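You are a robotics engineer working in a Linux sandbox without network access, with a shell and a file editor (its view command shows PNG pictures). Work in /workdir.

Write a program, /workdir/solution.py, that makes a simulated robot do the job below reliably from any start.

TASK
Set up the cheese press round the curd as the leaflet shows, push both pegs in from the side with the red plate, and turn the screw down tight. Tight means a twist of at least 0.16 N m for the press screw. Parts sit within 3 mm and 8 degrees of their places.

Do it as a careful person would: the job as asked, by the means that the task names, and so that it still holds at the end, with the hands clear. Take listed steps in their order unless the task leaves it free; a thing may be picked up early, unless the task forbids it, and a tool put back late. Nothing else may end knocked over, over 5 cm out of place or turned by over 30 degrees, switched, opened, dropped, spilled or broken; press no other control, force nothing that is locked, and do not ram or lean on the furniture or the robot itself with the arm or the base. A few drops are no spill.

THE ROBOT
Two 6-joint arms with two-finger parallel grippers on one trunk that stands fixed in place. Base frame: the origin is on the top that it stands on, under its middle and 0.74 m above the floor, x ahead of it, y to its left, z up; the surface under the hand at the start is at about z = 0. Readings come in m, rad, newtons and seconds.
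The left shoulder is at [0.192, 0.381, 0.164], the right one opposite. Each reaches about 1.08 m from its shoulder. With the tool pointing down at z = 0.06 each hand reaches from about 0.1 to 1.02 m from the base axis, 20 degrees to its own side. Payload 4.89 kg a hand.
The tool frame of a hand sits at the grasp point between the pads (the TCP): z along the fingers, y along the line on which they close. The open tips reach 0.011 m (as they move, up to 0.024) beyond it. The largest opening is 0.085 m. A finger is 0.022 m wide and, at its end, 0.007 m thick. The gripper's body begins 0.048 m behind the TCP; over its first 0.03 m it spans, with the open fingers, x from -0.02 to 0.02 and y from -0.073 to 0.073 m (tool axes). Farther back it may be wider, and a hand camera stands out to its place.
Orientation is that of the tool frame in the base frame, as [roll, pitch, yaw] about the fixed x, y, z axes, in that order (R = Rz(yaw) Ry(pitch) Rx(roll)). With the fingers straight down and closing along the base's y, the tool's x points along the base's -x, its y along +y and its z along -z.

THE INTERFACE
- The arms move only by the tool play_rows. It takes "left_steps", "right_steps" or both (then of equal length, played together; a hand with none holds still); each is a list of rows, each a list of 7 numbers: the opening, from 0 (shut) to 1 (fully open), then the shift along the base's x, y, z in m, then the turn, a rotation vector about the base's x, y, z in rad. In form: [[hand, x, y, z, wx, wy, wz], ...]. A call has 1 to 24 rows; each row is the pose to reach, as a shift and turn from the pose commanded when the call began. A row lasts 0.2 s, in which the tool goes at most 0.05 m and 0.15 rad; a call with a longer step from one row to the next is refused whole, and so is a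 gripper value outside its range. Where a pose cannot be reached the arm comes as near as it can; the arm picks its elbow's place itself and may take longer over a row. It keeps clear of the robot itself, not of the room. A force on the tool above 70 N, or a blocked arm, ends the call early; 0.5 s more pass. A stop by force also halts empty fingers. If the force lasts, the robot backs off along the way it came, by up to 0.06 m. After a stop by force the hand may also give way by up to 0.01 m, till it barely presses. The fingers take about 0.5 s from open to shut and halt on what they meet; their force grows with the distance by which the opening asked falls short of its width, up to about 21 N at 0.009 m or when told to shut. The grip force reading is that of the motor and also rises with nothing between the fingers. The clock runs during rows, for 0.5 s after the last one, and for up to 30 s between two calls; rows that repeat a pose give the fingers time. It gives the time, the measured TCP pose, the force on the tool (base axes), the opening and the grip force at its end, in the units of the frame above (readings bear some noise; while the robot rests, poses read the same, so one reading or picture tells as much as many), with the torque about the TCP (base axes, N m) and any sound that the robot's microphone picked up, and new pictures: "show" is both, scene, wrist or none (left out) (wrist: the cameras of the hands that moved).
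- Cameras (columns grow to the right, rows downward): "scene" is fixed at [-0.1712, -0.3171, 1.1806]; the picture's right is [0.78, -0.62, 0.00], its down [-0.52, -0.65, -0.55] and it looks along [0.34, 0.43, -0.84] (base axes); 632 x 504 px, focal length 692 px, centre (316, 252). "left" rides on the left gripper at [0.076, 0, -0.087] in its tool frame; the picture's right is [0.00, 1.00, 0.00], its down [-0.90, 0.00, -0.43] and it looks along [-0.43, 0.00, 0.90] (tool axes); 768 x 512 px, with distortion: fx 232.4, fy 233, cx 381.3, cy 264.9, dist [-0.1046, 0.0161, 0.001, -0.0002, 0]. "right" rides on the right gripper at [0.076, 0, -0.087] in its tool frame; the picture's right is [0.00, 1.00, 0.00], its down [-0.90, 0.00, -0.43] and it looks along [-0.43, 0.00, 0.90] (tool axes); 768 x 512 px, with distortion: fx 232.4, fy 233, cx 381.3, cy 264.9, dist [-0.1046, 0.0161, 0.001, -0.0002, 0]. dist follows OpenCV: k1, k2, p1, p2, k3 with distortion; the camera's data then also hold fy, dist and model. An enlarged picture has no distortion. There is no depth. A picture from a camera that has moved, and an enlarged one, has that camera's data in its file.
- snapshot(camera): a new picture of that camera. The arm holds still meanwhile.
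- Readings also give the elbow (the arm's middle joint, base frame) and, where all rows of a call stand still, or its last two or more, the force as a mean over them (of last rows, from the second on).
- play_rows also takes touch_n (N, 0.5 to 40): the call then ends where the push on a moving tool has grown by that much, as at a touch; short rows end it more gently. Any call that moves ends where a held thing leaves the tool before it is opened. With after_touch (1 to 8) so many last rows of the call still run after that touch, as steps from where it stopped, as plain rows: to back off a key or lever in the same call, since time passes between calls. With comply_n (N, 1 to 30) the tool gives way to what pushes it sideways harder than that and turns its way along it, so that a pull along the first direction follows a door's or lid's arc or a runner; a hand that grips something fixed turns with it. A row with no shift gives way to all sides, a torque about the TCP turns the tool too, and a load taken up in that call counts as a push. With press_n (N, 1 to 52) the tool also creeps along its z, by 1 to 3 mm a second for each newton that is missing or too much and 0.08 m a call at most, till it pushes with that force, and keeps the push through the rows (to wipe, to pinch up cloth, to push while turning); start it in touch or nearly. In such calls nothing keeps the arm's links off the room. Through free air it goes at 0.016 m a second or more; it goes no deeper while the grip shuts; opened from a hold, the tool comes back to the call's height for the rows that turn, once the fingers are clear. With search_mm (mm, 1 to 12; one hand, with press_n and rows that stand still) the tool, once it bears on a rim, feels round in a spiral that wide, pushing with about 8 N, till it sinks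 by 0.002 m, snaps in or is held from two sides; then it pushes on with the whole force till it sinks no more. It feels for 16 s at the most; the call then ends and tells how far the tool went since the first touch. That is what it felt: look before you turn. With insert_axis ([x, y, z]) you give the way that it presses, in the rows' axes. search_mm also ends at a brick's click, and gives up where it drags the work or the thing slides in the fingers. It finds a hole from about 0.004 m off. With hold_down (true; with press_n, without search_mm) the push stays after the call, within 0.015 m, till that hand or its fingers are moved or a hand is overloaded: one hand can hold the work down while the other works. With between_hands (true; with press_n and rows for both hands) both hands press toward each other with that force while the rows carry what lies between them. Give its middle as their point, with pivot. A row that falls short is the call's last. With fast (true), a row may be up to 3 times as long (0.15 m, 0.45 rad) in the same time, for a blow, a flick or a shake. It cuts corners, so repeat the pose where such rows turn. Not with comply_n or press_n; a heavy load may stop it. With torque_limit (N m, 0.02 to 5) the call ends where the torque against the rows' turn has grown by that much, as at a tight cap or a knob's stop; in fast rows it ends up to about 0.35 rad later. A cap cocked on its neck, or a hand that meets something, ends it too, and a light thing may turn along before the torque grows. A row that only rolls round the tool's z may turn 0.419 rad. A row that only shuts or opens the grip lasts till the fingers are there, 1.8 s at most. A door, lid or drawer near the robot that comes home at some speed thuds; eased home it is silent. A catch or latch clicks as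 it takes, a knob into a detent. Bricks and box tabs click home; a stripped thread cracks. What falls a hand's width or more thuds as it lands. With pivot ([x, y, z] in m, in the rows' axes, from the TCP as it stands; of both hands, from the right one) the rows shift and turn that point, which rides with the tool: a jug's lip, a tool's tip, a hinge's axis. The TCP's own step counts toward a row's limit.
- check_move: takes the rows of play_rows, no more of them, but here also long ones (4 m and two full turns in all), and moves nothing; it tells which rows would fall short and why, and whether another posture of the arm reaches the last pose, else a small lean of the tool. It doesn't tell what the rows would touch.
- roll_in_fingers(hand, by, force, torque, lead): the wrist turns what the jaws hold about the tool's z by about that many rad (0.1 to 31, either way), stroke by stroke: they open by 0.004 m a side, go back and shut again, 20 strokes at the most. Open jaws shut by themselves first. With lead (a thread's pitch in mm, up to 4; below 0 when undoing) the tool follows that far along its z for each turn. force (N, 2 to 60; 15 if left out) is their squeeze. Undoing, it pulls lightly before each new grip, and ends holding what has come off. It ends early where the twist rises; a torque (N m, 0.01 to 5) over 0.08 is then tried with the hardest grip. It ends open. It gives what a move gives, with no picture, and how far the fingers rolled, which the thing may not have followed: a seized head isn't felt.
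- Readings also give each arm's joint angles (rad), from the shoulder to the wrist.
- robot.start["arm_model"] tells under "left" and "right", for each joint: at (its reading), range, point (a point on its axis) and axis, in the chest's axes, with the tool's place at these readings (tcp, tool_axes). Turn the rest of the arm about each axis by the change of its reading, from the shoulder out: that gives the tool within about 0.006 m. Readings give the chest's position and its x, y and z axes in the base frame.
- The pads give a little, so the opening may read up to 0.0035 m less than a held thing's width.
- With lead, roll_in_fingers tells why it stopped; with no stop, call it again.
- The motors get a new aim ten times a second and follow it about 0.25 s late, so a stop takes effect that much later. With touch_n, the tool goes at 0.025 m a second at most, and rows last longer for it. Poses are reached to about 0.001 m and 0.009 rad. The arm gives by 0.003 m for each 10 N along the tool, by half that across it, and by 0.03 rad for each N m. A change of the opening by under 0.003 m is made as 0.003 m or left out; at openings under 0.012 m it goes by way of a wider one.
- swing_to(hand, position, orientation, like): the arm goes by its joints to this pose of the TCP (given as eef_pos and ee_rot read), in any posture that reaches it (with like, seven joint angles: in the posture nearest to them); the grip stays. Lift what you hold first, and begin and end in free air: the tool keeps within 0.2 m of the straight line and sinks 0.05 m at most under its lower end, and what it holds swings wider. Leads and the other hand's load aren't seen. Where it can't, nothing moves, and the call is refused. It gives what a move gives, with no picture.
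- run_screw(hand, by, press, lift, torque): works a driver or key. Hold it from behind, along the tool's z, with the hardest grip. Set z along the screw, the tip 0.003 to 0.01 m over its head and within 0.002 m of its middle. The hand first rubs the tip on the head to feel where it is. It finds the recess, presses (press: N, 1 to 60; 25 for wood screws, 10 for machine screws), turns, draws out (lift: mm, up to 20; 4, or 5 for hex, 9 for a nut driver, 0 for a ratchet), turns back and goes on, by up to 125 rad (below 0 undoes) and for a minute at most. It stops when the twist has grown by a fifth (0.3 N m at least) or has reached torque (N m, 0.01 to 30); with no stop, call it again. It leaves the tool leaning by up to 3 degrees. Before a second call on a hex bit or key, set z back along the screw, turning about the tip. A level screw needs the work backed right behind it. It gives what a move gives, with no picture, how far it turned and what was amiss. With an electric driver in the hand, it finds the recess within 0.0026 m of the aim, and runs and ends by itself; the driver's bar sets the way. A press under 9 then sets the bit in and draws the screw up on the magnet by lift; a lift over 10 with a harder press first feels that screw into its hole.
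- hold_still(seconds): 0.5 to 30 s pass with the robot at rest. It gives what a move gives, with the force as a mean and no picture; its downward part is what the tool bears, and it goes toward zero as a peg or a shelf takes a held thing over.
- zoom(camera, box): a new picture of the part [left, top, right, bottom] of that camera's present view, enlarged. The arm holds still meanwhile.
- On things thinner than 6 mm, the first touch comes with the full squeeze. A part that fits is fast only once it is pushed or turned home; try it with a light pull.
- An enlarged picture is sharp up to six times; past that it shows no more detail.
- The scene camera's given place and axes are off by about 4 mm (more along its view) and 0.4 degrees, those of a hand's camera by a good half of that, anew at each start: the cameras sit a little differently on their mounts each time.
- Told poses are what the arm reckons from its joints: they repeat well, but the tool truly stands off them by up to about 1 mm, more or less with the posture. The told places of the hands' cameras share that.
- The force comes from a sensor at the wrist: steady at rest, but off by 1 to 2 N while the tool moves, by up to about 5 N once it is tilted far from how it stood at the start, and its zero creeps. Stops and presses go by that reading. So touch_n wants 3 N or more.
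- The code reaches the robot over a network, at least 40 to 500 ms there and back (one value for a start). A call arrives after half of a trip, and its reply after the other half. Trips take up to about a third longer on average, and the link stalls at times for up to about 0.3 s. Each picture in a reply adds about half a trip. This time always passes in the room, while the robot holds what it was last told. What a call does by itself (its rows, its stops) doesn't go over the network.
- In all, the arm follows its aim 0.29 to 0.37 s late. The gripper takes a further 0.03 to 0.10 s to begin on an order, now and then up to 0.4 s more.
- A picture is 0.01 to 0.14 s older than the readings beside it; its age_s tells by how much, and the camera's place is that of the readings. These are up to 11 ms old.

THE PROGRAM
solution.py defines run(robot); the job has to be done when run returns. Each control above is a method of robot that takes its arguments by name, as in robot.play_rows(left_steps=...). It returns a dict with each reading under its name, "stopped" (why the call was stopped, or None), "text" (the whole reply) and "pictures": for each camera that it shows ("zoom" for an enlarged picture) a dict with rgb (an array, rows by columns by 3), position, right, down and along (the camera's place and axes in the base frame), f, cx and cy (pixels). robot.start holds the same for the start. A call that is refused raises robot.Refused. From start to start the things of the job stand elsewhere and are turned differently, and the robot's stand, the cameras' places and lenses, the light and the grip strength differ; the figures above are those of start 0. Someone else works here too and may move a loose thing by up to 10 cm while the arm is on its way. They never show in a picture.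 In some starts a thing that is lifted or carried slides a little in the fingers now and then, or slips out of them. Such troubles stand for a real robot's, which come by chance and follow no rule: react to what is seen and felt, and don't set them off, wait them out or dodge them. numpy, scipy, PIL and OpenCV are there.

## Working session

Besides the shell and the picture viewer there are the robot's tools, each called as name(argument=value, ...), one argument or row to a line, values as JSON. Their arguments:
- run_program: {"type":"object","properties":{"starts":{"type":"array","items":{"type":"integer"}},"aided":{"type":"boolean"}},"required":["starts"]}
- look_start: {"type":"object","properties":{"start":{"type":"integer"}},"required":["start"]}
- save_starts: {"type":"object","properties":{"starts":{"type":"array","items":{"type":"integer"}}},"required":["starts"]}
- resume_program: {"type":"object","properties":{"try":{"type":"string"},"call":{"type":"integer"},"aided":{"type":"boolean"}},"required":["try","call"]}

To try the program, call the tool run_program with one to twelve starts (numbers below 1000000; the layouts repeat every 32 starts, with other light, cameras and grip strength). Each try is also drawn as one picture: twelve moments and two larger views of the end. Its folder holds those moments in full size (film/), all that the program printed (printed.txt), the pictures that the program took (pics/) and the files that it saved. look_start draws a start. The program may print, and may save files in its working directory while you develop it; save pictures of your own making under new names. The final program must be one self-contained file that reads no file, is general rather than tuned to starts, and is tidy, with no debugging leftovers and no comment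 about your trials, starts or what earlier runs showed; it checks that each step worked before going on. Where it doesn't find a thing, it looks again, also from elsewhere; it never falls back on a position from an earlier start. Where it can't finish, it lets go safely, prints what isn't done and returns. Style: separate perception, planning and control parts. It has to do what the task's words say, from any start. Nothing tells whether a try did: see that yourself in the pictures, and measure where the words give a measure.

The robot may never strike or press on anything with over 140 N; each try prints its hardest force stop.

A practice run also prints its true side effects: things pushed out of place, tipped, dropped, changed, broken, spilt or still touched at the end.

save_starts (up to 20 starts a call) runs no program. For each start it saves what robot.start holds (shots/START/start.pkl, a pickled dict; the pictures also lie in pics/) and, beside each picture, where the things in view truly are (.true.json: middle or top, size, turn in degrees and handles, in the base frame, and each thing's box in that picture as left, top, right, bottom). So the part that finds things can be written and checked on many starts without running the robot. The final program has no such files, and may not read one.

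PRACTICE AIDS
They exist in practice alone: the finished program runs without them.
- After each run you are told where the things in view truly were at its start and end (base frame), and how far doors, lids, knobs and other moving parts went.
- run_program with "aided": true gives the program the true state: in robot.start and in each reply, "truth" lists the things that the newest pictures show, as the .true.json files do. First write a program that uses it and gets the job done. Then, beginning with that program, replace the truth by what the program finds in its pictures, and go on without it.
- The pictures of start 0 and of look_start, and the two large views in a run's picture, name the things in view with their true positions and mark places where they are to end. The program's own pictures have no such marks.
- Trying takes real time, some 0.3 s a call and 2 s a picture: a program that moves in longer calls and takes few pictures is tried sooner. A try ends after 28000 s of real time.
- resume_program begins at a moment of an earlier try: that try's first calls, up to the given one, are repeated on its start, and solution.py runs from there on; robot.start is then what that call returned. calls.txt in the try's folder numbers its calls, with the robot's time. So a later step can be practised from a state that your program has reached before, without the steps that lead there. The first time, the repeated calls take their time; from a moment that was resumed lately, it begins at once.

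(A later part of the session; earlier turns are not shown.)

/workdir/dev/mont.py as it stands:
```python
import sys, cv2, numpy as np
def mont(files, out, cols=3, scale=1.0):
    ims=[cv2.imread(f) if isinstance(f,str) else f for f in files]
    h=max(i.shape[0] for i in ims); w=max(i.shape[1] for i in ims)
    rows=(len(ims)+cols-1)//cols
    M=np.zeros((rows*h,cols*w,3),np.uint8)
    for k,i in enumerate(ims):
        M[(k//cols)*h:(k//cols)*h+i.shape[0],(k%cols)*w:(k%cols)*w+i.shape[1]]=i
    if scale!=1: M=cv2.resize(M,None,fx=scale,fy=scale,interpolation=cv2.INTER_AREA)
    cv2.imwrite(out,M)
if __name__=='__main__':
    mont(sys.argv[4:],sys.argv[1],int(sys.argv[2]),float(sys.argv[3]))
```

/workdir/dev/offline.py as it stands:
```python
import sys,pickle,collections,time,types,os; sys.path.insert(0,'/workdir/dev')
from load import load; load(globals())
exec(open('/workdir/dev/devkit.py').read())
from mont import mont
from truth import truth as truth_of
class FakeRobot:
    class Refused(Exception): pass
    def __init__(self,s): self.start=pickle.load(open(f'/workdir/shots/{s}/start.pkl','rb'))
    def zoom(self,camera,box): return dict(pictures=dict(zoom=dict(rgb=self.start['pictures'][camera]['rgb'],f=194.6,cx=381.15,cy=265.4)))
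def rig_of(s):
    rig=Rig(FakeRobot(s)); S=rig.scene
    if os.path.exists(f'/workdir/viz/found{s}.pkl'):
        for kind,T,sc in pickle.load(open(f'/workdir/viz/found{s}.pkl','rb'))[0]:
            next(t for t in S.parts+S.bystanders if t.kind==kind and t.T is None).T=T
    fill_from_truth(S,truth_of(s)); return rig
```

```bash
cd /workdir && cat src/70_looking.py; ls runs/048_start22; grep -n -i "touch\|stopped" runs/048_start22/calls.txt | head -60; head -5 runs/048_start22/calls.txt
```

```text
# ======================================================================================
# Control: moving the cameras to look
# ======================================================================================

# Postures from which an arm's camera covers its half of the table: pan, the wrist's reach, and the hand's pitch.
SURVEY = ((0.85, 0.27, 0.0), (0.5, 0.38, 0.1), (0.15, 0.44, 0.15), (0.15, 0.2, 0.0), (-0.45, 0.4, 0.15),
          (-0.75, 0.17, 0.0), (-1.35, 0.24, 0.0))
SECOND_SURVEY = ((0.7, 0.4, 0.3), (0.55, 0.15, -0.3), (0.3, 0.3, -0.4), (-0.15, 0.42, -0.1), (-0.3, 0.25, -0.4),
                 (-0.9, 0.35, -0.2), (-1.25, 0.17, -0.4))


def facing(direction, yaw):
    """The tool's orientation in which its camera sees along a direction, clear of the fingers."""
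    return frame((0, 0, 0), direction, [np.cos(yaw), np.sin(yaw), 0]) @ turn(X, -0.33) @ inverse(CAMERA_MOUNT)


def travel_to_any(arm, tools):
    """Goes to the first of the poses that the arm can take with room to spare; tells whether there was one."""
    tools = np.array(tools)
    q = arm.kinematics.solve(tools)
    out_from_column = np.linalg.norm((arm.kinematics.chain(q)["knuckle"] - arm.kinematics.base)[:, :2], axis=1)
    easy = (arm.mover(arm.gap, arm.load).room(q) > 0.012) & (np.abs(q[:, 0]) < 1.7) & (out_from_column > 0.22)
    return any(arm.travel(T) for T in tools[easy][:3])


def go_to_viewpoint(arm, target, far, tilt, azimuth, yaw=0.0):
    """Goes to see a target from about this side; the angles count from the direction in which the arm reaches."""
    heading = np.arctan2(*(target - arm.kinematics.base)[1::-1])
    ahead, wanted = apply(turn(Z, heading), X), apply(turn(Z, heading + azimuth) @ turn(Y, tilt), Z)
    sides = [unit(wanted + lean * ahead) for lean in (0, -0.4, 0.4, -0.8)]
    return travel_to_any(arm, [shift(target + (far + more) * side) @ facing(-side, heading - np.pi / 2 + yaw + twist)
                               for side, more, twist in itertools.product(sides, (0, 0.07), (0, -0.6, 0.6, -1.3, 1.3))])


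def look_at_shoulder(arm, pan):
    """Views of the table round the arm's column, where its shoulder will swing, taken with the first joint at `pan`."""
    kinematics, views = arm.kinematics, []
    for far in (0.42, 0.22):
        chain = {name: v[0] for name, v in kinematics.chain(kinematics.from_polar(np.array([[pan, far, 0.45, 0, 0, 0]]))).items()}
        sight = kinematics.base * [1, 1, 0] + 0.2 * chain["side"] + 0.08 * chain["link"] - chain["knuckle"]
        turns = [facing(sight, np.arctan2(chain["link"][1], chain["link"][0]) + yaw) for yaw in (-1.57, -0.8, -2.4)]
        if travel_to_any(arm, [pose(R[:3, :3], chain["knuckle"] + kinematics.hand * R[:3, 2]) for R in turns]):
            views.append(arm.look())
    return views


def survey_with(arm, postures):
    kinematics, views = arm.kinematics, []
    for pan, far, pitch in postures:
        if any(arm.travel(kinematics.forward(kinematics.from_polar(np.array([[pan, far + more, 0.42, 0, 0, pan]]))[0])
                          @ turn(Y, pitch - 1.5 * more)) for more in (0, 0.08, 0.16)):
            views.append(arm.look())
    return views


def survey(rig, postures):
    """Views of the whole table."""
    views = []
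    for arm in sorted(rig.arms, key=lambda arm: -arm.joints[0]):
        arm.other.park()
        views += survey_with(arm, postures[::1 if arm.joints[0] > -0.3 else -1])
    return views


def first_survey(rig):
    """Views of the whole table, taken so that no shoulder swings before standing posts have been looked for."""
    scene, views = rig.scene, [arm.look() for arm in rig.arms]
    pans = {arm: arm.joints[0] for arm in rig.arms}
    early = views + [view for arm in rig.arms for view in look_at_shoulder(arm, pans[arm])]
    scene.find(scene.of_kind("post"), early, 0.45)
    for arm in sorted(rig.arms, key=lambda arm: -pans[arm]):
        arm.other.park()
        for pan in np.arange(pans[arm] + 0.7, 0.6, 0.7):
            early += look_at_shoulder(arm, pan)
            scene.find(scene.of_kind("post"), early, 0.45)
        views += survey_with(arm, SURVEY)
    return views


def look_round(rig, spot, radius=0.2):
    """Views of a spot and what lies round it, from several sides."""
    spot, views = np.array([*spot[:2], min(spot[2], 0.1)]), []
    points = spot + radius * np.array([X, -X, Y, -Y])
    for arm in sorted(rig.arms, key=lambda arm: abs(np.linalg.norm(spot - arm.kinematics.base) - 0.45) - arm.camera.calibrated):
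        if len(views) < 3:
            arm.other.park()
            for tilt, azimuth in ((0.5, 1.6), (0.0, 0.0), (0.5, -1.6), (0.45, np.pi)):
                if go_to_viewpoint(arm, spot, 0.38, tilt, azimuth):
                    views.append(arm.look(points))
    return views


def find_in_press(scene, views):
    """Looks for the part that was to go in next at its place, if it is missing."""
    kind = next_kind(scene)
    for place in open_places(scene, kind) if kind else ():
        for part in [part for part in scene.missing() if part.kind == kind][:1]:
            scene.find_at(part, landings(scene, kind, place), views)


def look_again(rig, spot):
    """Brings the scene up to date round a spot, and over the whole table if a part is then missing."""
    scene = rig.scene
    views = look_round(rig, spot)
    find_in_press(scene, views)
    scene.review(views, np.maximum(spot - [0.3, 0.3, 1], scene.LOW), np.minimum(spot + [0.3, 0.3, 1], scene.HIGH))
    if scene.missing():
        search_table(rig, views)


def search_table(rig, views):
    """Looks over the whole table, twice if need be, for what is missing; `views` are still valid ones."""
    for postures in (SURVEY, SECOND_SURVEY):
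        views = views + survey(rig, postures)
        rig.scene.review(views)
        find_in_press(rig.scene, views)
        if not rig.scene.missing():
            break
    rig.scene.map_rest(views)


def calibrate(arm):
    """Finds how the arm's camera truly sits, from views of its finger pads and of the base; gives those of the base."""
    scene = arm.rig.scene
    if not arm.can_face(scene.base.middle):
        return []
    arm.other.park()
    arm.grip(FULL_GAP)
    for _ in range(2):
        views = []
        for far, tilt, azimuth, yaw in ((0.27, 0.05, 0, 1.5), (0.3, 0.55, -1.6, 0), (0.3, 0.55, 1.6, 0), (0.27, 0.05, 0, -1.5)):
            if go_to_viewpoint(arm, scene.base.middle, far, tilt, azimuth, yaw):
                views.append(arm.look(scene.base.corners, 0.012))
        pads = arm.look(corners_of(OPEN_PADS, arm.tool), 0.003)
        pads.screens = []
        if len(views) < 2 or scene.calibrate(arm.camera, arm.name, views + [pads]):
            return views
        look_again(arm.rig, scene.base.middle)
    return []


def find_red_plate(rig):
    """Looks at the base's long sides till it is plain which of them bears the red plate."""
    scene, views = rig.scene, []
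    for tilt, arm in itertools.product((0.8, 0.45), sorted(rig.arms, key=lambda arm: -arm.joints[0])):
        arm.other.park()
        reach = scene.base.middle - arm.kinematics.base
        for side in (-1, 1):
            outward = side * scene.base.T[:3, 1]
            azimuth = np.arctan2(np.cross(reach, outward)[2], reach @ outward)
            if go_to_viewpoint(arm, scene.base.middle, 0.3, tilt, azimuth):
                views.append(arm.look(scene.base.corners, 0.012))
        if views and scene.refit(scene.base, views, 0.003) < SURE:
            raise Trouble("the base is not where it was seen", scene.base.middle)
        if scene.face_base(views):
            return
    raise Trouble("the red plate was not seen on the base", scene.base.middle)


def explore(rig):
    """Finds the kit and all else on the table, and calibrates the cameras."""
    scene, views = rig.scene, first_survey(rig)
    scene.take_stock(views)
    if scene.missing():
        views += survey(rig, SECOND_SURVEY)
        scene.take_stock(views)
    if scene.base.T is None:
        raise Unfinished("the base was not found")
    scene.face_base(views)
    if not scene.face_base([view for arm in sorted(rig.arms, key=lambda arm: -arm.joints[0]) for view in calibrate(arm)]):
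        find_red_plate(rig)
    for thing in scene.known([scene.base]):
        scene.refit(thing, nearest_views(views, thing.kind, thing.T, scene.scenery([thing])), 0.004)
calls.txt
film
film.png
pics
printed.txt
solution.py
1 0.1 s zoom
2 0.3 s zoom
3 6.0 s play_rows
4 6.2 s zoom
5 8.0 s play_rows
```

```bash
cd /workdir && cat /tmp/t6.py; ls runs/048_start22/pics | grep png | tr '\n' ' ' | cut -c1-3500
```

```text
# fit base+stack in the raw pictures of an unspied run
exec(open('/workdir/dev/offline.py').read())
import glob, json
d='/workdir/runs/'+sys.argv[1]; bx,by,yaw=map(float,sys.argv[2:5]); lo=int(sys.argv[5])
rig=Rig(FakeRobot(0)); cam=rig.arms[0].camera
B=shift(bx,by,0)@tipped(yaw,Z)
H={'dish':36,'drainer':39.8,'hoop':44.8,'block':102.1}
for p in sorted(glob.glob(d+'/pics/*_zoom.png'),key=lambda p:int(os.path.basename(p).split('_')[0])):
    n=int(os.path.basename(p).split('_')[0])
    if n<lo: continue
    j=json.load(open(p[:-4]+'.json')); told=pose(np.column_stack([j['right'],j['down'],j['along']]),j['position']); told=frame(told[:3,3],told[:3,2],told[:3,0])
    v=View(dict(rgb=cv2.imread(p)[...,::-1],**j),cam,told,{},[])
    if v.shows(v.project(corners_of(BODIES['base'],B))).mean()<0.7 or np.linalg.norm(v.eye-B[:3,3])>0.45: continue
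    g=[Guess(BODIES['base'],B,[.004,.004,.002,1e-5,1e-5,.02])]
    fit_edges(g,[v],[],(6*MM,3*MM,1.5*MM,MM)); T=g[0].T
    gs={k:Guess(BODIES[k],T@shift(0,0,h*MM),[.002,.002,.0002,1e-3,1e-3,1e-5]) for k,h in H.items()}
    out=[]
    for k,x in gs.items():
        fit_edges([x],[v],[(BODIES['base'],T)]+[(y.body,y.T) for y in gs.values() if y is not x],(3*MM,1.5*MM,MM))
        out.append(f"{k} {np.round((x.T[:2,3]-T[:2,3])*1000,1)} {x.support:.2f}" if x.support>0.35 else '-')
    print(n,f'f{j["f"]:.0f} base {np.round(T[:3,3]*1000,1)} {g[0].support:.2f}',*out,sep=' | ')
000_left.png 000_right.png 000_scene.png 001_zoom.png 002_zoom.png 005_zoom.png 007_zoom.png 010_zoom.png 012_zoom.png 018_zoom.png 021_zoom.png 023_zoom.png 025_zoom.png 028_zoom.png 030_zoom.png 032_zoom.png 036_zoom.png 039_zoom.png 041_zoom.png 043_zoom.png 046_zoom.png 048_zoom.png 050_zoom.png 057_zoom.png 060_zoom.png 065_zoom.png 067_zoom.png 068_zoom.png 073_zoom.png 076_zoom.png 081_zoom.png 083_zoom.png 084_zoom.png 090_zoom.png 093_zoom.png 099_zoom.png 1007_zoom.png 102_zoom.png 103_zoom.png 105_zoom.png 106_zoom.png 107_zoom.png 114_zoom.png 118_zoom.png 120_zoom.png 127_zoom.png 130_zoom.png 131_zoom.png 136_zoom.png 137_zoom.png 139_zoom.png 140_zoom.png 146_zoom.png 152_zoom.png 153_zoom.png 155_zoom.png 156_zoom.png 163_zoom.png 166_zoom.png 167_zoom.png 170_zoom.png 171_zoom.png 177_zoom.png 182_zoom.png 184_zoom.png 190_zoom.png 193_zoom.png 194_zoom.png 196_zoom.png 197_zoom.png 203_zoom.png 204_zoom.png 207_zoom.png 208_zoom.png 214_zoom.png 215_zoom.png 217_zoom.png 218_zoom.png 225_zoom.png 226_zoom.png 228_zoom.png 229_zoom.png 235_zoom.png 237_zoom.png 239_zoom.png 240_zoom.png 253_zoom.png 255_zoom.png 259_zoom.png 262_zoom.png 264_zoom.png 266_zoom.png 271_zoom.png 274_zoom.png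 280_zoom.png 282_zoom.png 288_zoom.png 290_zoom.png 291_zoom.png 292_zoom.png 295_zoom.png 296_zoom.png 302_zoom.png 303_zoom.png 305_zoom.png 306_zoom.png 312_zoom.png 313_zoom.png 316_zoom.png 317_zoom.png 323_zoom.png 324_zoom.png 326_zoom.png 327_zoom.png 333_zoom.png 334_zoom.png 336_zoom.png 337_zoom.png 352_zoom.png 355_zoom.png 359_zoom.png 362_zoom.png 364_zoom.png 366_zoom.png 371_zoom.png 374_zoom.png 378_zoom.png 380_zoom.png 386_zoom.png 388_zoom.png 389_zoom.png 391_zoom.png 392_zoom.png 398_zoom.png 399_zoom.png 401_zoom.png 402_zoom.png 409_zoom.png 410_zoom.png 412_zoom.png 413_zoom.png 419_zoom.png 420_zoom.png 422_zoom.png 423_zoom.png 429_zoom.png 430_zoom.png 432_zoom.png 433_zoom.png 446_zoom.png 448_zoom.png 451_zoom.png 455_zoom.png 457_zoom.png 459_zoom.png 463_zoom.png 466_zoom.png 472_zoom.png 474_zoom.png 480_zoom.png 483_zoom.png 484_zoom.png 485_zoom.png 487_zoom.png 488_zoom.png 494_zoom.png 495_zoom.png 497_zoom.png 498_zoom.png 505_zoom.png 506_zoom.png 508_zoom.png 509_zoom.png 515_zoom.png 516_zoom.png 517_zoom.png 519_zoom.png 520_zoom.png 526_zoom.png 527_zoom.png 529_zoom.png 530_zoom.png 546_zoom.png 548_zoom.png 552_zoom.png 555_zoom.png 558_zoom.png 560_zoom.png 564_zoom.png 567_zoom.png 570_zoom.png 572_zoom.png 579_zoom.png 582_zoom.png 583_zoom.png 585_zoom.png 586_zoom.png 592_zoom.png 596_zoom.png 598_zoom.png 604_zoom.png 606_zoom.png 607_zoom.png 609_zoom.png 610_zoom.png 617_zoom.png 620_zoom.png 622_zoom.png 628_zoom.png 631_zoom.png 632_zoom.png 634_zoom.png 635_zoom.png 641_zoom.png 646_zoom.png 648_zoom.png 654_zoom.png 656_zoom.png 657_zoom.png 659_zoom.png 661_zoom.png 668_zoom.png 671_zoom.png 673_zoom.png 679_zoom.png 685_zoom.png 686_zoom.png 688_zoom.png 689_zoom.png 695_zoom.png 699_zoom.png 701_zoom.png 707_zoom.png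 710_zoom.png 711_zoom.png 712_zoom.png 714_zoom.png 715_zoom.png 716_zoom.png 722_zoom.png 725_zoom.png 727_zoom.png 734_zoom.png 737_zoom.png 738_zoom.png 740_zoom.png 741_zoom.png 748_zoom.png 752_zoom.png 754_zoom.png 760_zoom.png 762_zoom.png 763_zoom.png 765_zoom.png 766_zoom.png 772_zoom.png 773_zoom.png 783_zoom.png 788_zoom.png 790_zoom.png 796_zoom.png 800_zoom.png 801_zoom.png 803_zoom.png 804_zoom.png 810_zoom.png 811_zoom.png 822_zoom.png 832_zoom.png 
```

```bash
cd /workdir && cat src/24_parts.py src/54_grasps.py
```

```text
# ======================================================================================
# The kit: each part's shape in millimetres, with z up as it stands in the finished press
# ======================================================================================


def profile(colour, *vertices, **options):
    return Lathe([tuple(MM * v for v in vertex) for vertex in vertices], colour, **options)


def plank(half_x, half_y, low, high, colour="wood", x=0.0, y=0.0, radius=0.0, bevel=None, place=None):
    return Block(MM * np.array([x - half_x, y - half_y, low]), MM * np.array([x + half_x, y + half_y, high]),
                 colour, MM * radius, bevel and tuple(MM * v for v in bevel), place)


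def tipped(degrees, axis=X):
    return turn(axis, np.radians(degrees))


BASE_TOP, POST_SPAN = 0.036, 0.088
POST_FOOT, POST_SHOULDER, POST_HOLE = 0.024, 0.143, 0.171
BEAM_SIDE, PEG_SHAFT, PEG_LENGTH = 0.018, 0.0452, 0.0612
SCREW_KNOB, SCREW_PITCH = 0.08, 1.75 * MM
CURD_WIDTH = 0.056

# The drainer's floor mirrors the lamps, so it is given no colour.
BODIES = {
    "base": Body([plank(118, 68, 0, 36, radius=3), plank(40, 0.4, 6, 30, "red", y=-68),
                  profile("wood", (52, 36), (56.8, 36), (56, 40.8), (53.4, 40.8), (52, 38))],
                 [plank(9, 10.1, 11, 36, x=x) for x in (-88, 88)]),
    "dish": Body([profile("steel", (0, 0), (50, 0), (58, 24), (55.8, 24), (48.6, 3.8), (42, 3.8), (41.2, 7.9),
                          (39.8, 7.9), (38.8, 3.8), (0, 3.8))]),
    "drainer": Body([profile("blue", (34.1, 0), (38, 0), (38, 18), (35.3, 18), (34.1, 16), (34.1, 5)),
                     profile(None, (0, 0), (36, 0), (36, 5), (0, 5))]),
    "curd": Body([profile("cream", (0, 0), (28, 0, 3.9), (28, 36, 3.9), (0, 36))]),
    "hoop": Body([profile("white", (29.8, 0), (33.4, 0), (33.4, 51.8, 0.8), (29.8, 51.8))]),
    "follower": Body([profile("blue", (0, 0), (29.4, 0), (29.4, 10), (11, 10), (11, 30.5), (9.6, 33), (0, 33))]),
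    "block": Body([profile("brown", (0, 11.7), (11.5, 11.7), (12, 0), (20, 0), (19.7, 24, 2.5), (0, 24)),
                   profile("brass", (0, 24), (11, 24), (11, 25.6), (0, 25.6))]),
    "post": Body([plank(14, 15, 24, 143, radius=2), plank(8.7, 9.8, 0, 24), plank(9, 10, 143, 191, bevel=(1.9, 2.4))],
                 [profile(None, (0, -10), (4.1, -10), (4.1, 10), (0, 10), place=shift(POST_HOLE * Z) @ tipped(90))]),
    "beam": Body([plank(112, 18, 0, 23.5, radius=2),
                  profile("brass", (6.4, 23.5), (14, 23.5), (14, 28.2), (7.8, 28.2), (6.4, 26.2))],
                 [plank(9.3, 10.3, 0, 23.5, x=x) for x in (-88, 88)]
                 + [profile(None, (0, -1), (6.3, -1), (6.3, 30), (0, 30))]),
    "peg": Body([profile("red", (0, 0), (2.35, 0), (3.82, 4.5), (3.82, 45.2), (7.82, 45.2), (7.82, 58.4, 1), (6.6, 61.2),
                         (0, 61.2))], spacing=1.5 * MM),
    "screw": Body([profile("steel", (0, 0), (4.85, 0), (4.85, 2.4), (5.6, 3.3), (5.6, 60.5), (0, 60.5), roughness=1.8),
                   profile("black", (0, 60.5), (9.7, 60.5), (9.7, 68.5), (20, 71.9), (0, 71.9)),
                   Star(25.55 * MM, 71.9 * MM, 88.1 * MM, 4 * MM, 6, 2.15 * MM, "black")], spacing=2 * MM),
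    "leaflet": Body([plank(210, 152, -1, 0, "paper", y=152, place=shift(-0.0965 * Y) @ tipped(60.6)),
                     plank(210, 73, 0, 80, None, y=23), plank(210, 42, 80, 160, None, y=38),
                     plank(210, 12, 160, 230, None, y=47)], spacing=10 * MM),
    "holder": Body([plank(88, 32, 0, 34, "brown", radius=2)], spacing=5 * MM),
    "rest": Body([plank(34, 30, 0, 5, "brown"), plank(34, 14, 5, 14, "brown", y=10)]),
    "saucer": Body([profile("green", (0, 0), (44, 0), (45.5, 8), (0, 8))]),
}

KIT = ("base", "dish", "drainer", "curd", "hoop", "follower", "block", "post", "post", "beam", "peg", "peg", "screw")
BYSTANDERS = ("leaflet", "leaflet", "holder", "rest", "saucer")

# How many equal turns about z leave a thing the same; the others are round.
FOLDS = {"base": 1, "post": 2, "beam": 2, "leaflet": 1, "holder": 2, "rest": 1}
REVERSIBLE = ("curd", "hoop")

# The ways in which a thing can rest besides upright.
TOPPLED = {"curd": [tipped(90)], "hoop": [tipped(90)], "block": [tipped(90), tipped(180)],
           "follower": [tipped(132), tipped(180)], "post": [tipped(90), tipped(90, Y)], "beam": [tipped(90)],
           "peg": [tipped(83.7), tipped(180)], "screw": [tipped(75.3), tipped(180)]}


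@lru_cache(None)
def skin_of(kind):
    """Points on a thing's outside, with their normals and colours."""
    body = BODIES[kind]
    return body.skin(np.clip(body.radius / 14, 2 * MM, 20 * MM))


def lowest_point(kind, T):
    body = BODIES[kind]
    ridges = body.ridges
    return (apply(T, ridges.point)[:, 2] - ridges.radius).min()


def set_down(kind, R, floor=0.0):
    """The pose of a thing so turned, with its middle over the origin and its lowest point on a floor."""
    T = R @ shift(-BODIES[kind].middle)
    return shift((floor - lowest_point(kind, T)) * Z) @ T


@lru_cache(None)
def rests_of(kind):
    """The poses in which a thing rests on the bare table."""
    return [set_down(kind, R) for R in [np.eye(4)] + TOPPLED.get(kind, [])]


@lru_cache(None)
def perches_of(kind):
    """Poses, roughly, in which a thing that has fallen may lie on other things or lean against them."""
    if kind not in KIT[1:]:
        return []
    turns = [np.eye(4)] + TOPPLED.get(kind, [])
    slopes = [tipped(slope, Y if kind == "beam" else X) @ R for slope in (-50, -32, -15, 15, 32, 50) for R in turns[:3]]
    return ([set_down(kind, R, floor) for floor in (0.018, 0.038, 0.06, 0.085) for R in turns]
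            + [set_down(kind, R, floor) for floor in (0.0, 0.036) for R in slopes])


def levelled(kind, T):
    """The pose nearest to T, about the same middle, in which a thing would rest on a level surface."""
    up = T[2, :3]
    if kind in FOLDS:
        ups = np.vstack([np.eye(3), -np.eye(3)])
    else:
        heights = {sign * rest[2, 2] for rest in rests_of(kind) for sign in ((1, -1) if kind in REVERSIBLE else (1,))}
        ups = np.array([np.append(np.sqrt(1 - min(z * z, 1)) * unit(up[:2] + 1e-9), z) for z in heights])
    return T @ turn_about(BODIES[kind].middle, swing(ups[np.argmax(ups @ up)], up))


def leans(kind, T):
    """Whether a thing stands otherwise than it would on a level surface."""
    return not close_to(T, levelled(kind, T), np.inf, 0.05)


def symmetries(kind):
    """The turns that leave a thing the same."""
    count = FOLDS.get(kind, 24)
    turns = [turn(Z, 2 * np.pi * k / count) for k in range(count)]
    if kind in REVERSIBLE:
        turns += [T @ turn_about(BODIES[kind].middle, np.pi * X) for T in turns]
    return np.array(turns)


def corners_of(body, T):
    return apply(T, list(itertools.product(*zip(body.low, body.high))))
# ======================================================================================
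# Planning: grasps
# ======================================================================================

Grasp = namedtuple("Grasp", "T width gap cost")
Grasp.__doc__ = "The tool's pose in the part's frame, the width held, the gap on the way in, and a penalty."


def pinch(tip, approach, closing, width, cost):
    """Grasps with the finger tips at a point, with more or less play; lengths in millimetres."""
    T = frame(MM * np.asarray(tip, float) - finger_reach(width * MM) * approach, approach, np.cross(closing, approach))
    gaps = {min((width + 2 * play) * MM, FULL_GAP): extra for play, extra in ((2, 1.5), (3.5, 0.5), (9, 0.0))}
    return [Grasp(T, width * MM, gap, cost + extra) for gap, extra in gaps.items()]


def leaning(lowest, depth, width, tilts, closing=Y, up=Z, offset=0.0, cost=0.0):
    """Grasps across the line along `up`, leaning from it by the given degrees; the pads stay above `lowest`.

    A positive lean brings the camera's side of the hand down."""
    across, found = np.cross(closing, up), []
    for tilt in np.radians(tilts):
        approach = np.sin(tilt) * across - np.cos(tilt) * up
        tip = (offset + depth * np.sin(tilt)) * across + (lowest + 11 * abs(np.sin(tilt))) * up
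        found += pinch(tip, approach, closing, width, cost + abs(tilt))
    return found


def through(height, depth, width, tilts, cost):
    """Grasps across a round part, at any lean from its axis, whose pads are centred on the axis at a height."""
    approaches = [np.sin(tilt) * X - np.cos(tilt) * Z for tilt in np.radians(tilts)]
    return [grasp for approach in approaches for grasp in pinch(height * Z + depth * approach, approach, Y, width, cost)]


def both_ways(grasps):
    return grasps + [grasp._replace(T=grasp.T @ turn(Z, np.pi)) for grasp in grasps]


def grasp_catalogue(kind):
    slight, wide = (0, -20, 20), (0, -20, 20, -45, 45, -65, 65)
    if kind == "dish":
        wall, spot = unit([0, 7.6, 22]), np.array([0, 52.4, 11.5])
        return both_ways([grasp for t in np.radians([0, -15, 15, -30, 30]) for grasp in pinch(
            spot + 11 * abs(np.sin(t)) * wall, np.sin(t) * X - np.cos(t) * wall, np.cross(wall, X), 4.7, abs(t))])
    if kind == "drainer":
        return (leaning(10, 4, 75.5, (0,)) + leaning(8.5, 4, 75.5, (-7, 7), cost=0.2)
                + leaning(7, 5, 75.5, (-15, 15, -30, 30), cost=0.6))
    if kind == "post":
        return [grasp for closing, tenon, shank in ((Y, 20, 30), (X, 18, 28)) for grasp in
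                leaning(153, 18, tenon, slight + (-40, 40), closing)
                + leaning(104, 9, shank, (-45, 45, -60, 60, -80, 80), closing, cost=0.3)
                + leaning(76, 9, shank, (-60, 60, -80, 80), closing, cost=0.6)]
    if kind == "beam":
        return [grasp for lowest, offset in itertools.product((4, 13), (0, -35, 35)) for grasp in
                leaning(lowest, 8, 36, slight + (-40, 40), offset=offset, cost=abs(offset) / 70 + (lowest - 4) / 20)
                ] + leaning(24.3, 0, 28, (0,), cost=3.0) + both_ways(
                    [grasp for offset in (-40, 40) for grasp in pinch([offset, 1, 11.75], -Y, Z, 23.5, 3.0)])
    if kind == "peg":
        heads = [grasp for tilt, offset in ((0, 57), (-20, 55.5), (-40, 52), (20, 57), (40, 55)) for grasp in
                 leaning(-5, 5, 15.6, (tilt,), X, Y, offset)]
        heads += [g._replace(T=tipped(roll, Z) @ g.T) for roll in (-7.5, 7.5) for tilt, offset in ((0, 57), (-30, 50.5))
                  for g in leaning(-3.8, 5, 15.6, (tilt,), X, Y, offset, cost=0.8)]
        heads += leaning(-2.4, 5, 15.6, (0,), X, Y, 55, cost=2.5)
        heads += [grasp for offset in (30, 19) for grasp in leaning(-2.5, 3, 7.6, (0, -25, 25, -45, 45), X, Y, offset, cost=2.0)]
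        level = rests_of(kind)[1][:3, :3]
        ends = both_ways([g._replace(T=shift(PEG_LENGTH / 2 * Z) @ g.T) for offset in (0, -6.5, 6.5) for g in leaning(
            -5.2, 0, PEG_LENGTH / MM, (0,), level[1], level[2], offset, 3.0 + abs(offset) / 10)])
        return [g._replace(T=g.T @ turn(Z, np.pi)) for g in heads] + [g._replace(cost=g.cost + 0.8) for g in heads] + ends
    if kind == "screw":
        knobs = [grasp for tilt, cost in ((0, 0), (45, 0), (30, 0.3), (60, 0.2), (75, 0.4), (-75, 0.8))
                 for grasp in through(80, 8, 51.8, (tilt,), cost)]
        return knobs + both_ways(through(46.5, 7, 11.8, (90,), 1.0) + through(33, 5, 11.8, (90,), 1.4)
                                 + through(43, 4, 11.8, (120, 135), 1.8) + pinch([-12, 0, 79.6], X, Z, 17, 2.0))
    if kind == "curd":
        return [grasp for tilt in (0, -6, 6, -12, 12, -30) for grasp in leaning(15.5, 4, 56, (tilt,), cost=abs(tilt) / 10)
                ] + through(19, 8, 56, (-45, 45), 3.0)
    if kind == "hoop":
        return leaning(24, 12, 66.8, wide)
    if kind == "follower":
        return leaning(13, 8, 22, wide) + both_ways(through(5, 9, 58.8, (85, 100, 160), 2.5))
    return leaning(5, 8, 39.6, wide) + through(11, 5, 39.6, (-135, 135), 2.0)


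@lru_cache(None)
def grasps_for(kind):
    """The grasps in which nothing of the hand but its fingers touches the part, the plainest first."""
    def fits(grasp):
        spheres = hand_spheres(round(grasp.width / MM))
        spheres = spheres[spheres[:, 4] > 2 * MM]
        return (BODIES[kind].depth(apply(grasp.T, spheres[:, :3])) > spheres[:, 3] + 1.5 * MM).all()

    return sorted(filter(fits, grasp_catalogue(kind)), key=lambda grasp: grasp.cost)
```

```bash
cd /workdir && python dev/mont.py viz/a.png 5 0.5 runs/048_start22/pics/{153,155,156,163,166,167,170,171,177,182,184,190,193,194,196,197,203,204,253,255}_zoom.png
```

```text
(no output)
```

View /workdir/viz/a.png

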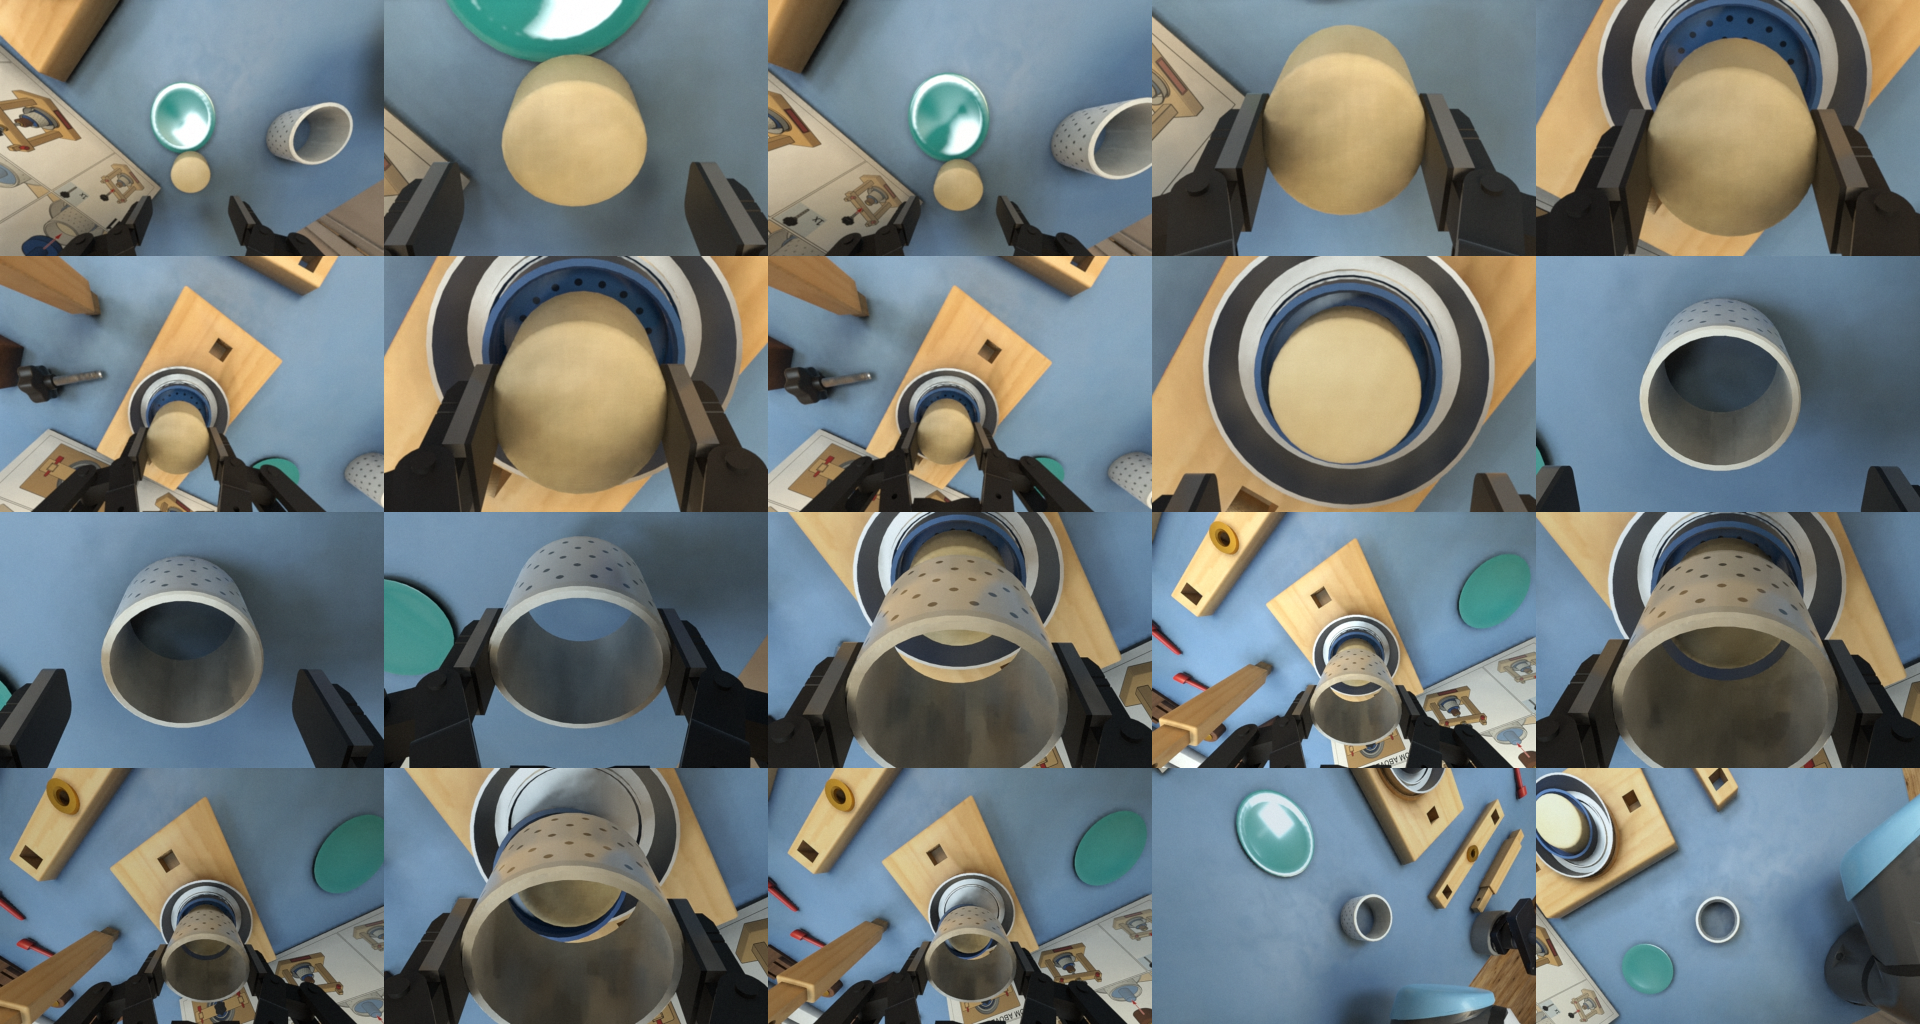

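```bash
cd /workdir && python dev/mont.py viz/a.png 6 0.42 runs/048_start22/pics/{207,214,225,235,239,259,262,264,266,271,274,280,282,288,290,291,292,295,302,312,323,333,352,355,359,362,364,366,371,374}_zoom.png; python dev/mont.py viz/b.png 6 0.42 runs/048_start22/pics/{378,380,386,388,391,398,409,419,429,446,448,451,455,457,459,463,466,472,474,480,483,485,487,494,505,515,519,526,546,548}_zoom.png;  python dev/mont.py viz/c.png 6 0.42 runs/048_start22/pics/{552,555,558,560,564,567,570,572,579,582,583,585,586,592,596,598,604,606,609,610,617,620}_zoom.png; sed -n 185,245p runs/048_start22/calls.txt | tr '\n' ';'
```

```text
185 421.1 s zoom;186 421.3 s zoom;187 424.8 s play_rows;188 424.9 s zoom;189 425.1 s zoom;190 428.6 s play_rows;191 432.2 s play_rows;192 433.5 s play_rows;193 436.8 s play_rows;194 438.2 s play_rows;195 438.3 s zoom;196 438.5 s zoom;197 441.9 s play_rows;198 442.1 s zoom;199 442.2 s zoom;200 445.5 s play_rows;201 448.9 s play_rows;202 450.2 s play_rows;203 453.5 s play_rows;204 454.9 s play_rows;205 455.0 s zoom;206 455.2 s zoom;207 458.6 s play_rows;208 458.8 s zoom;209 459.0 s zoom;210 462.2 s play_rows;211 465.6 s play_rows;212 467.0 s play_rows;213 470.3 s play_rows;214 474.8 s play_rows;215 480.3 s play_rows;216 481.8 s play_rows;217 483.3 s play_rows;218 485.2 s play_rows;219 486.9 s play_rows;220 492.2 s play_rows;221 492.3 s zoom;222 495.6 s play_rows;223 495.7 s zoom;224 501.2 s play_rows;225 506.3 s play_rows;226 506.4 s zoom;227 511.6 s play_rows;228 516.3 s play_rows;229 516.4 s zoom;230 526.4 s play_rows;231 526.5 s zoom;232 528.4 s play_rows;233 528.5 s zoom;234 533.9 s play_rows;235 539.0 s play_rows;236 541.1 s play_rows;237 541.2 s zoom;238 546.8 s play_rows;239 551.5 s play_rows;240 551.6 s zoom;241 572.8 s play_rows;242 574.3 s play_rows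;243 580.0 s play_rows;244 581.5 s play_rows;245 581.6 s zoom;
```

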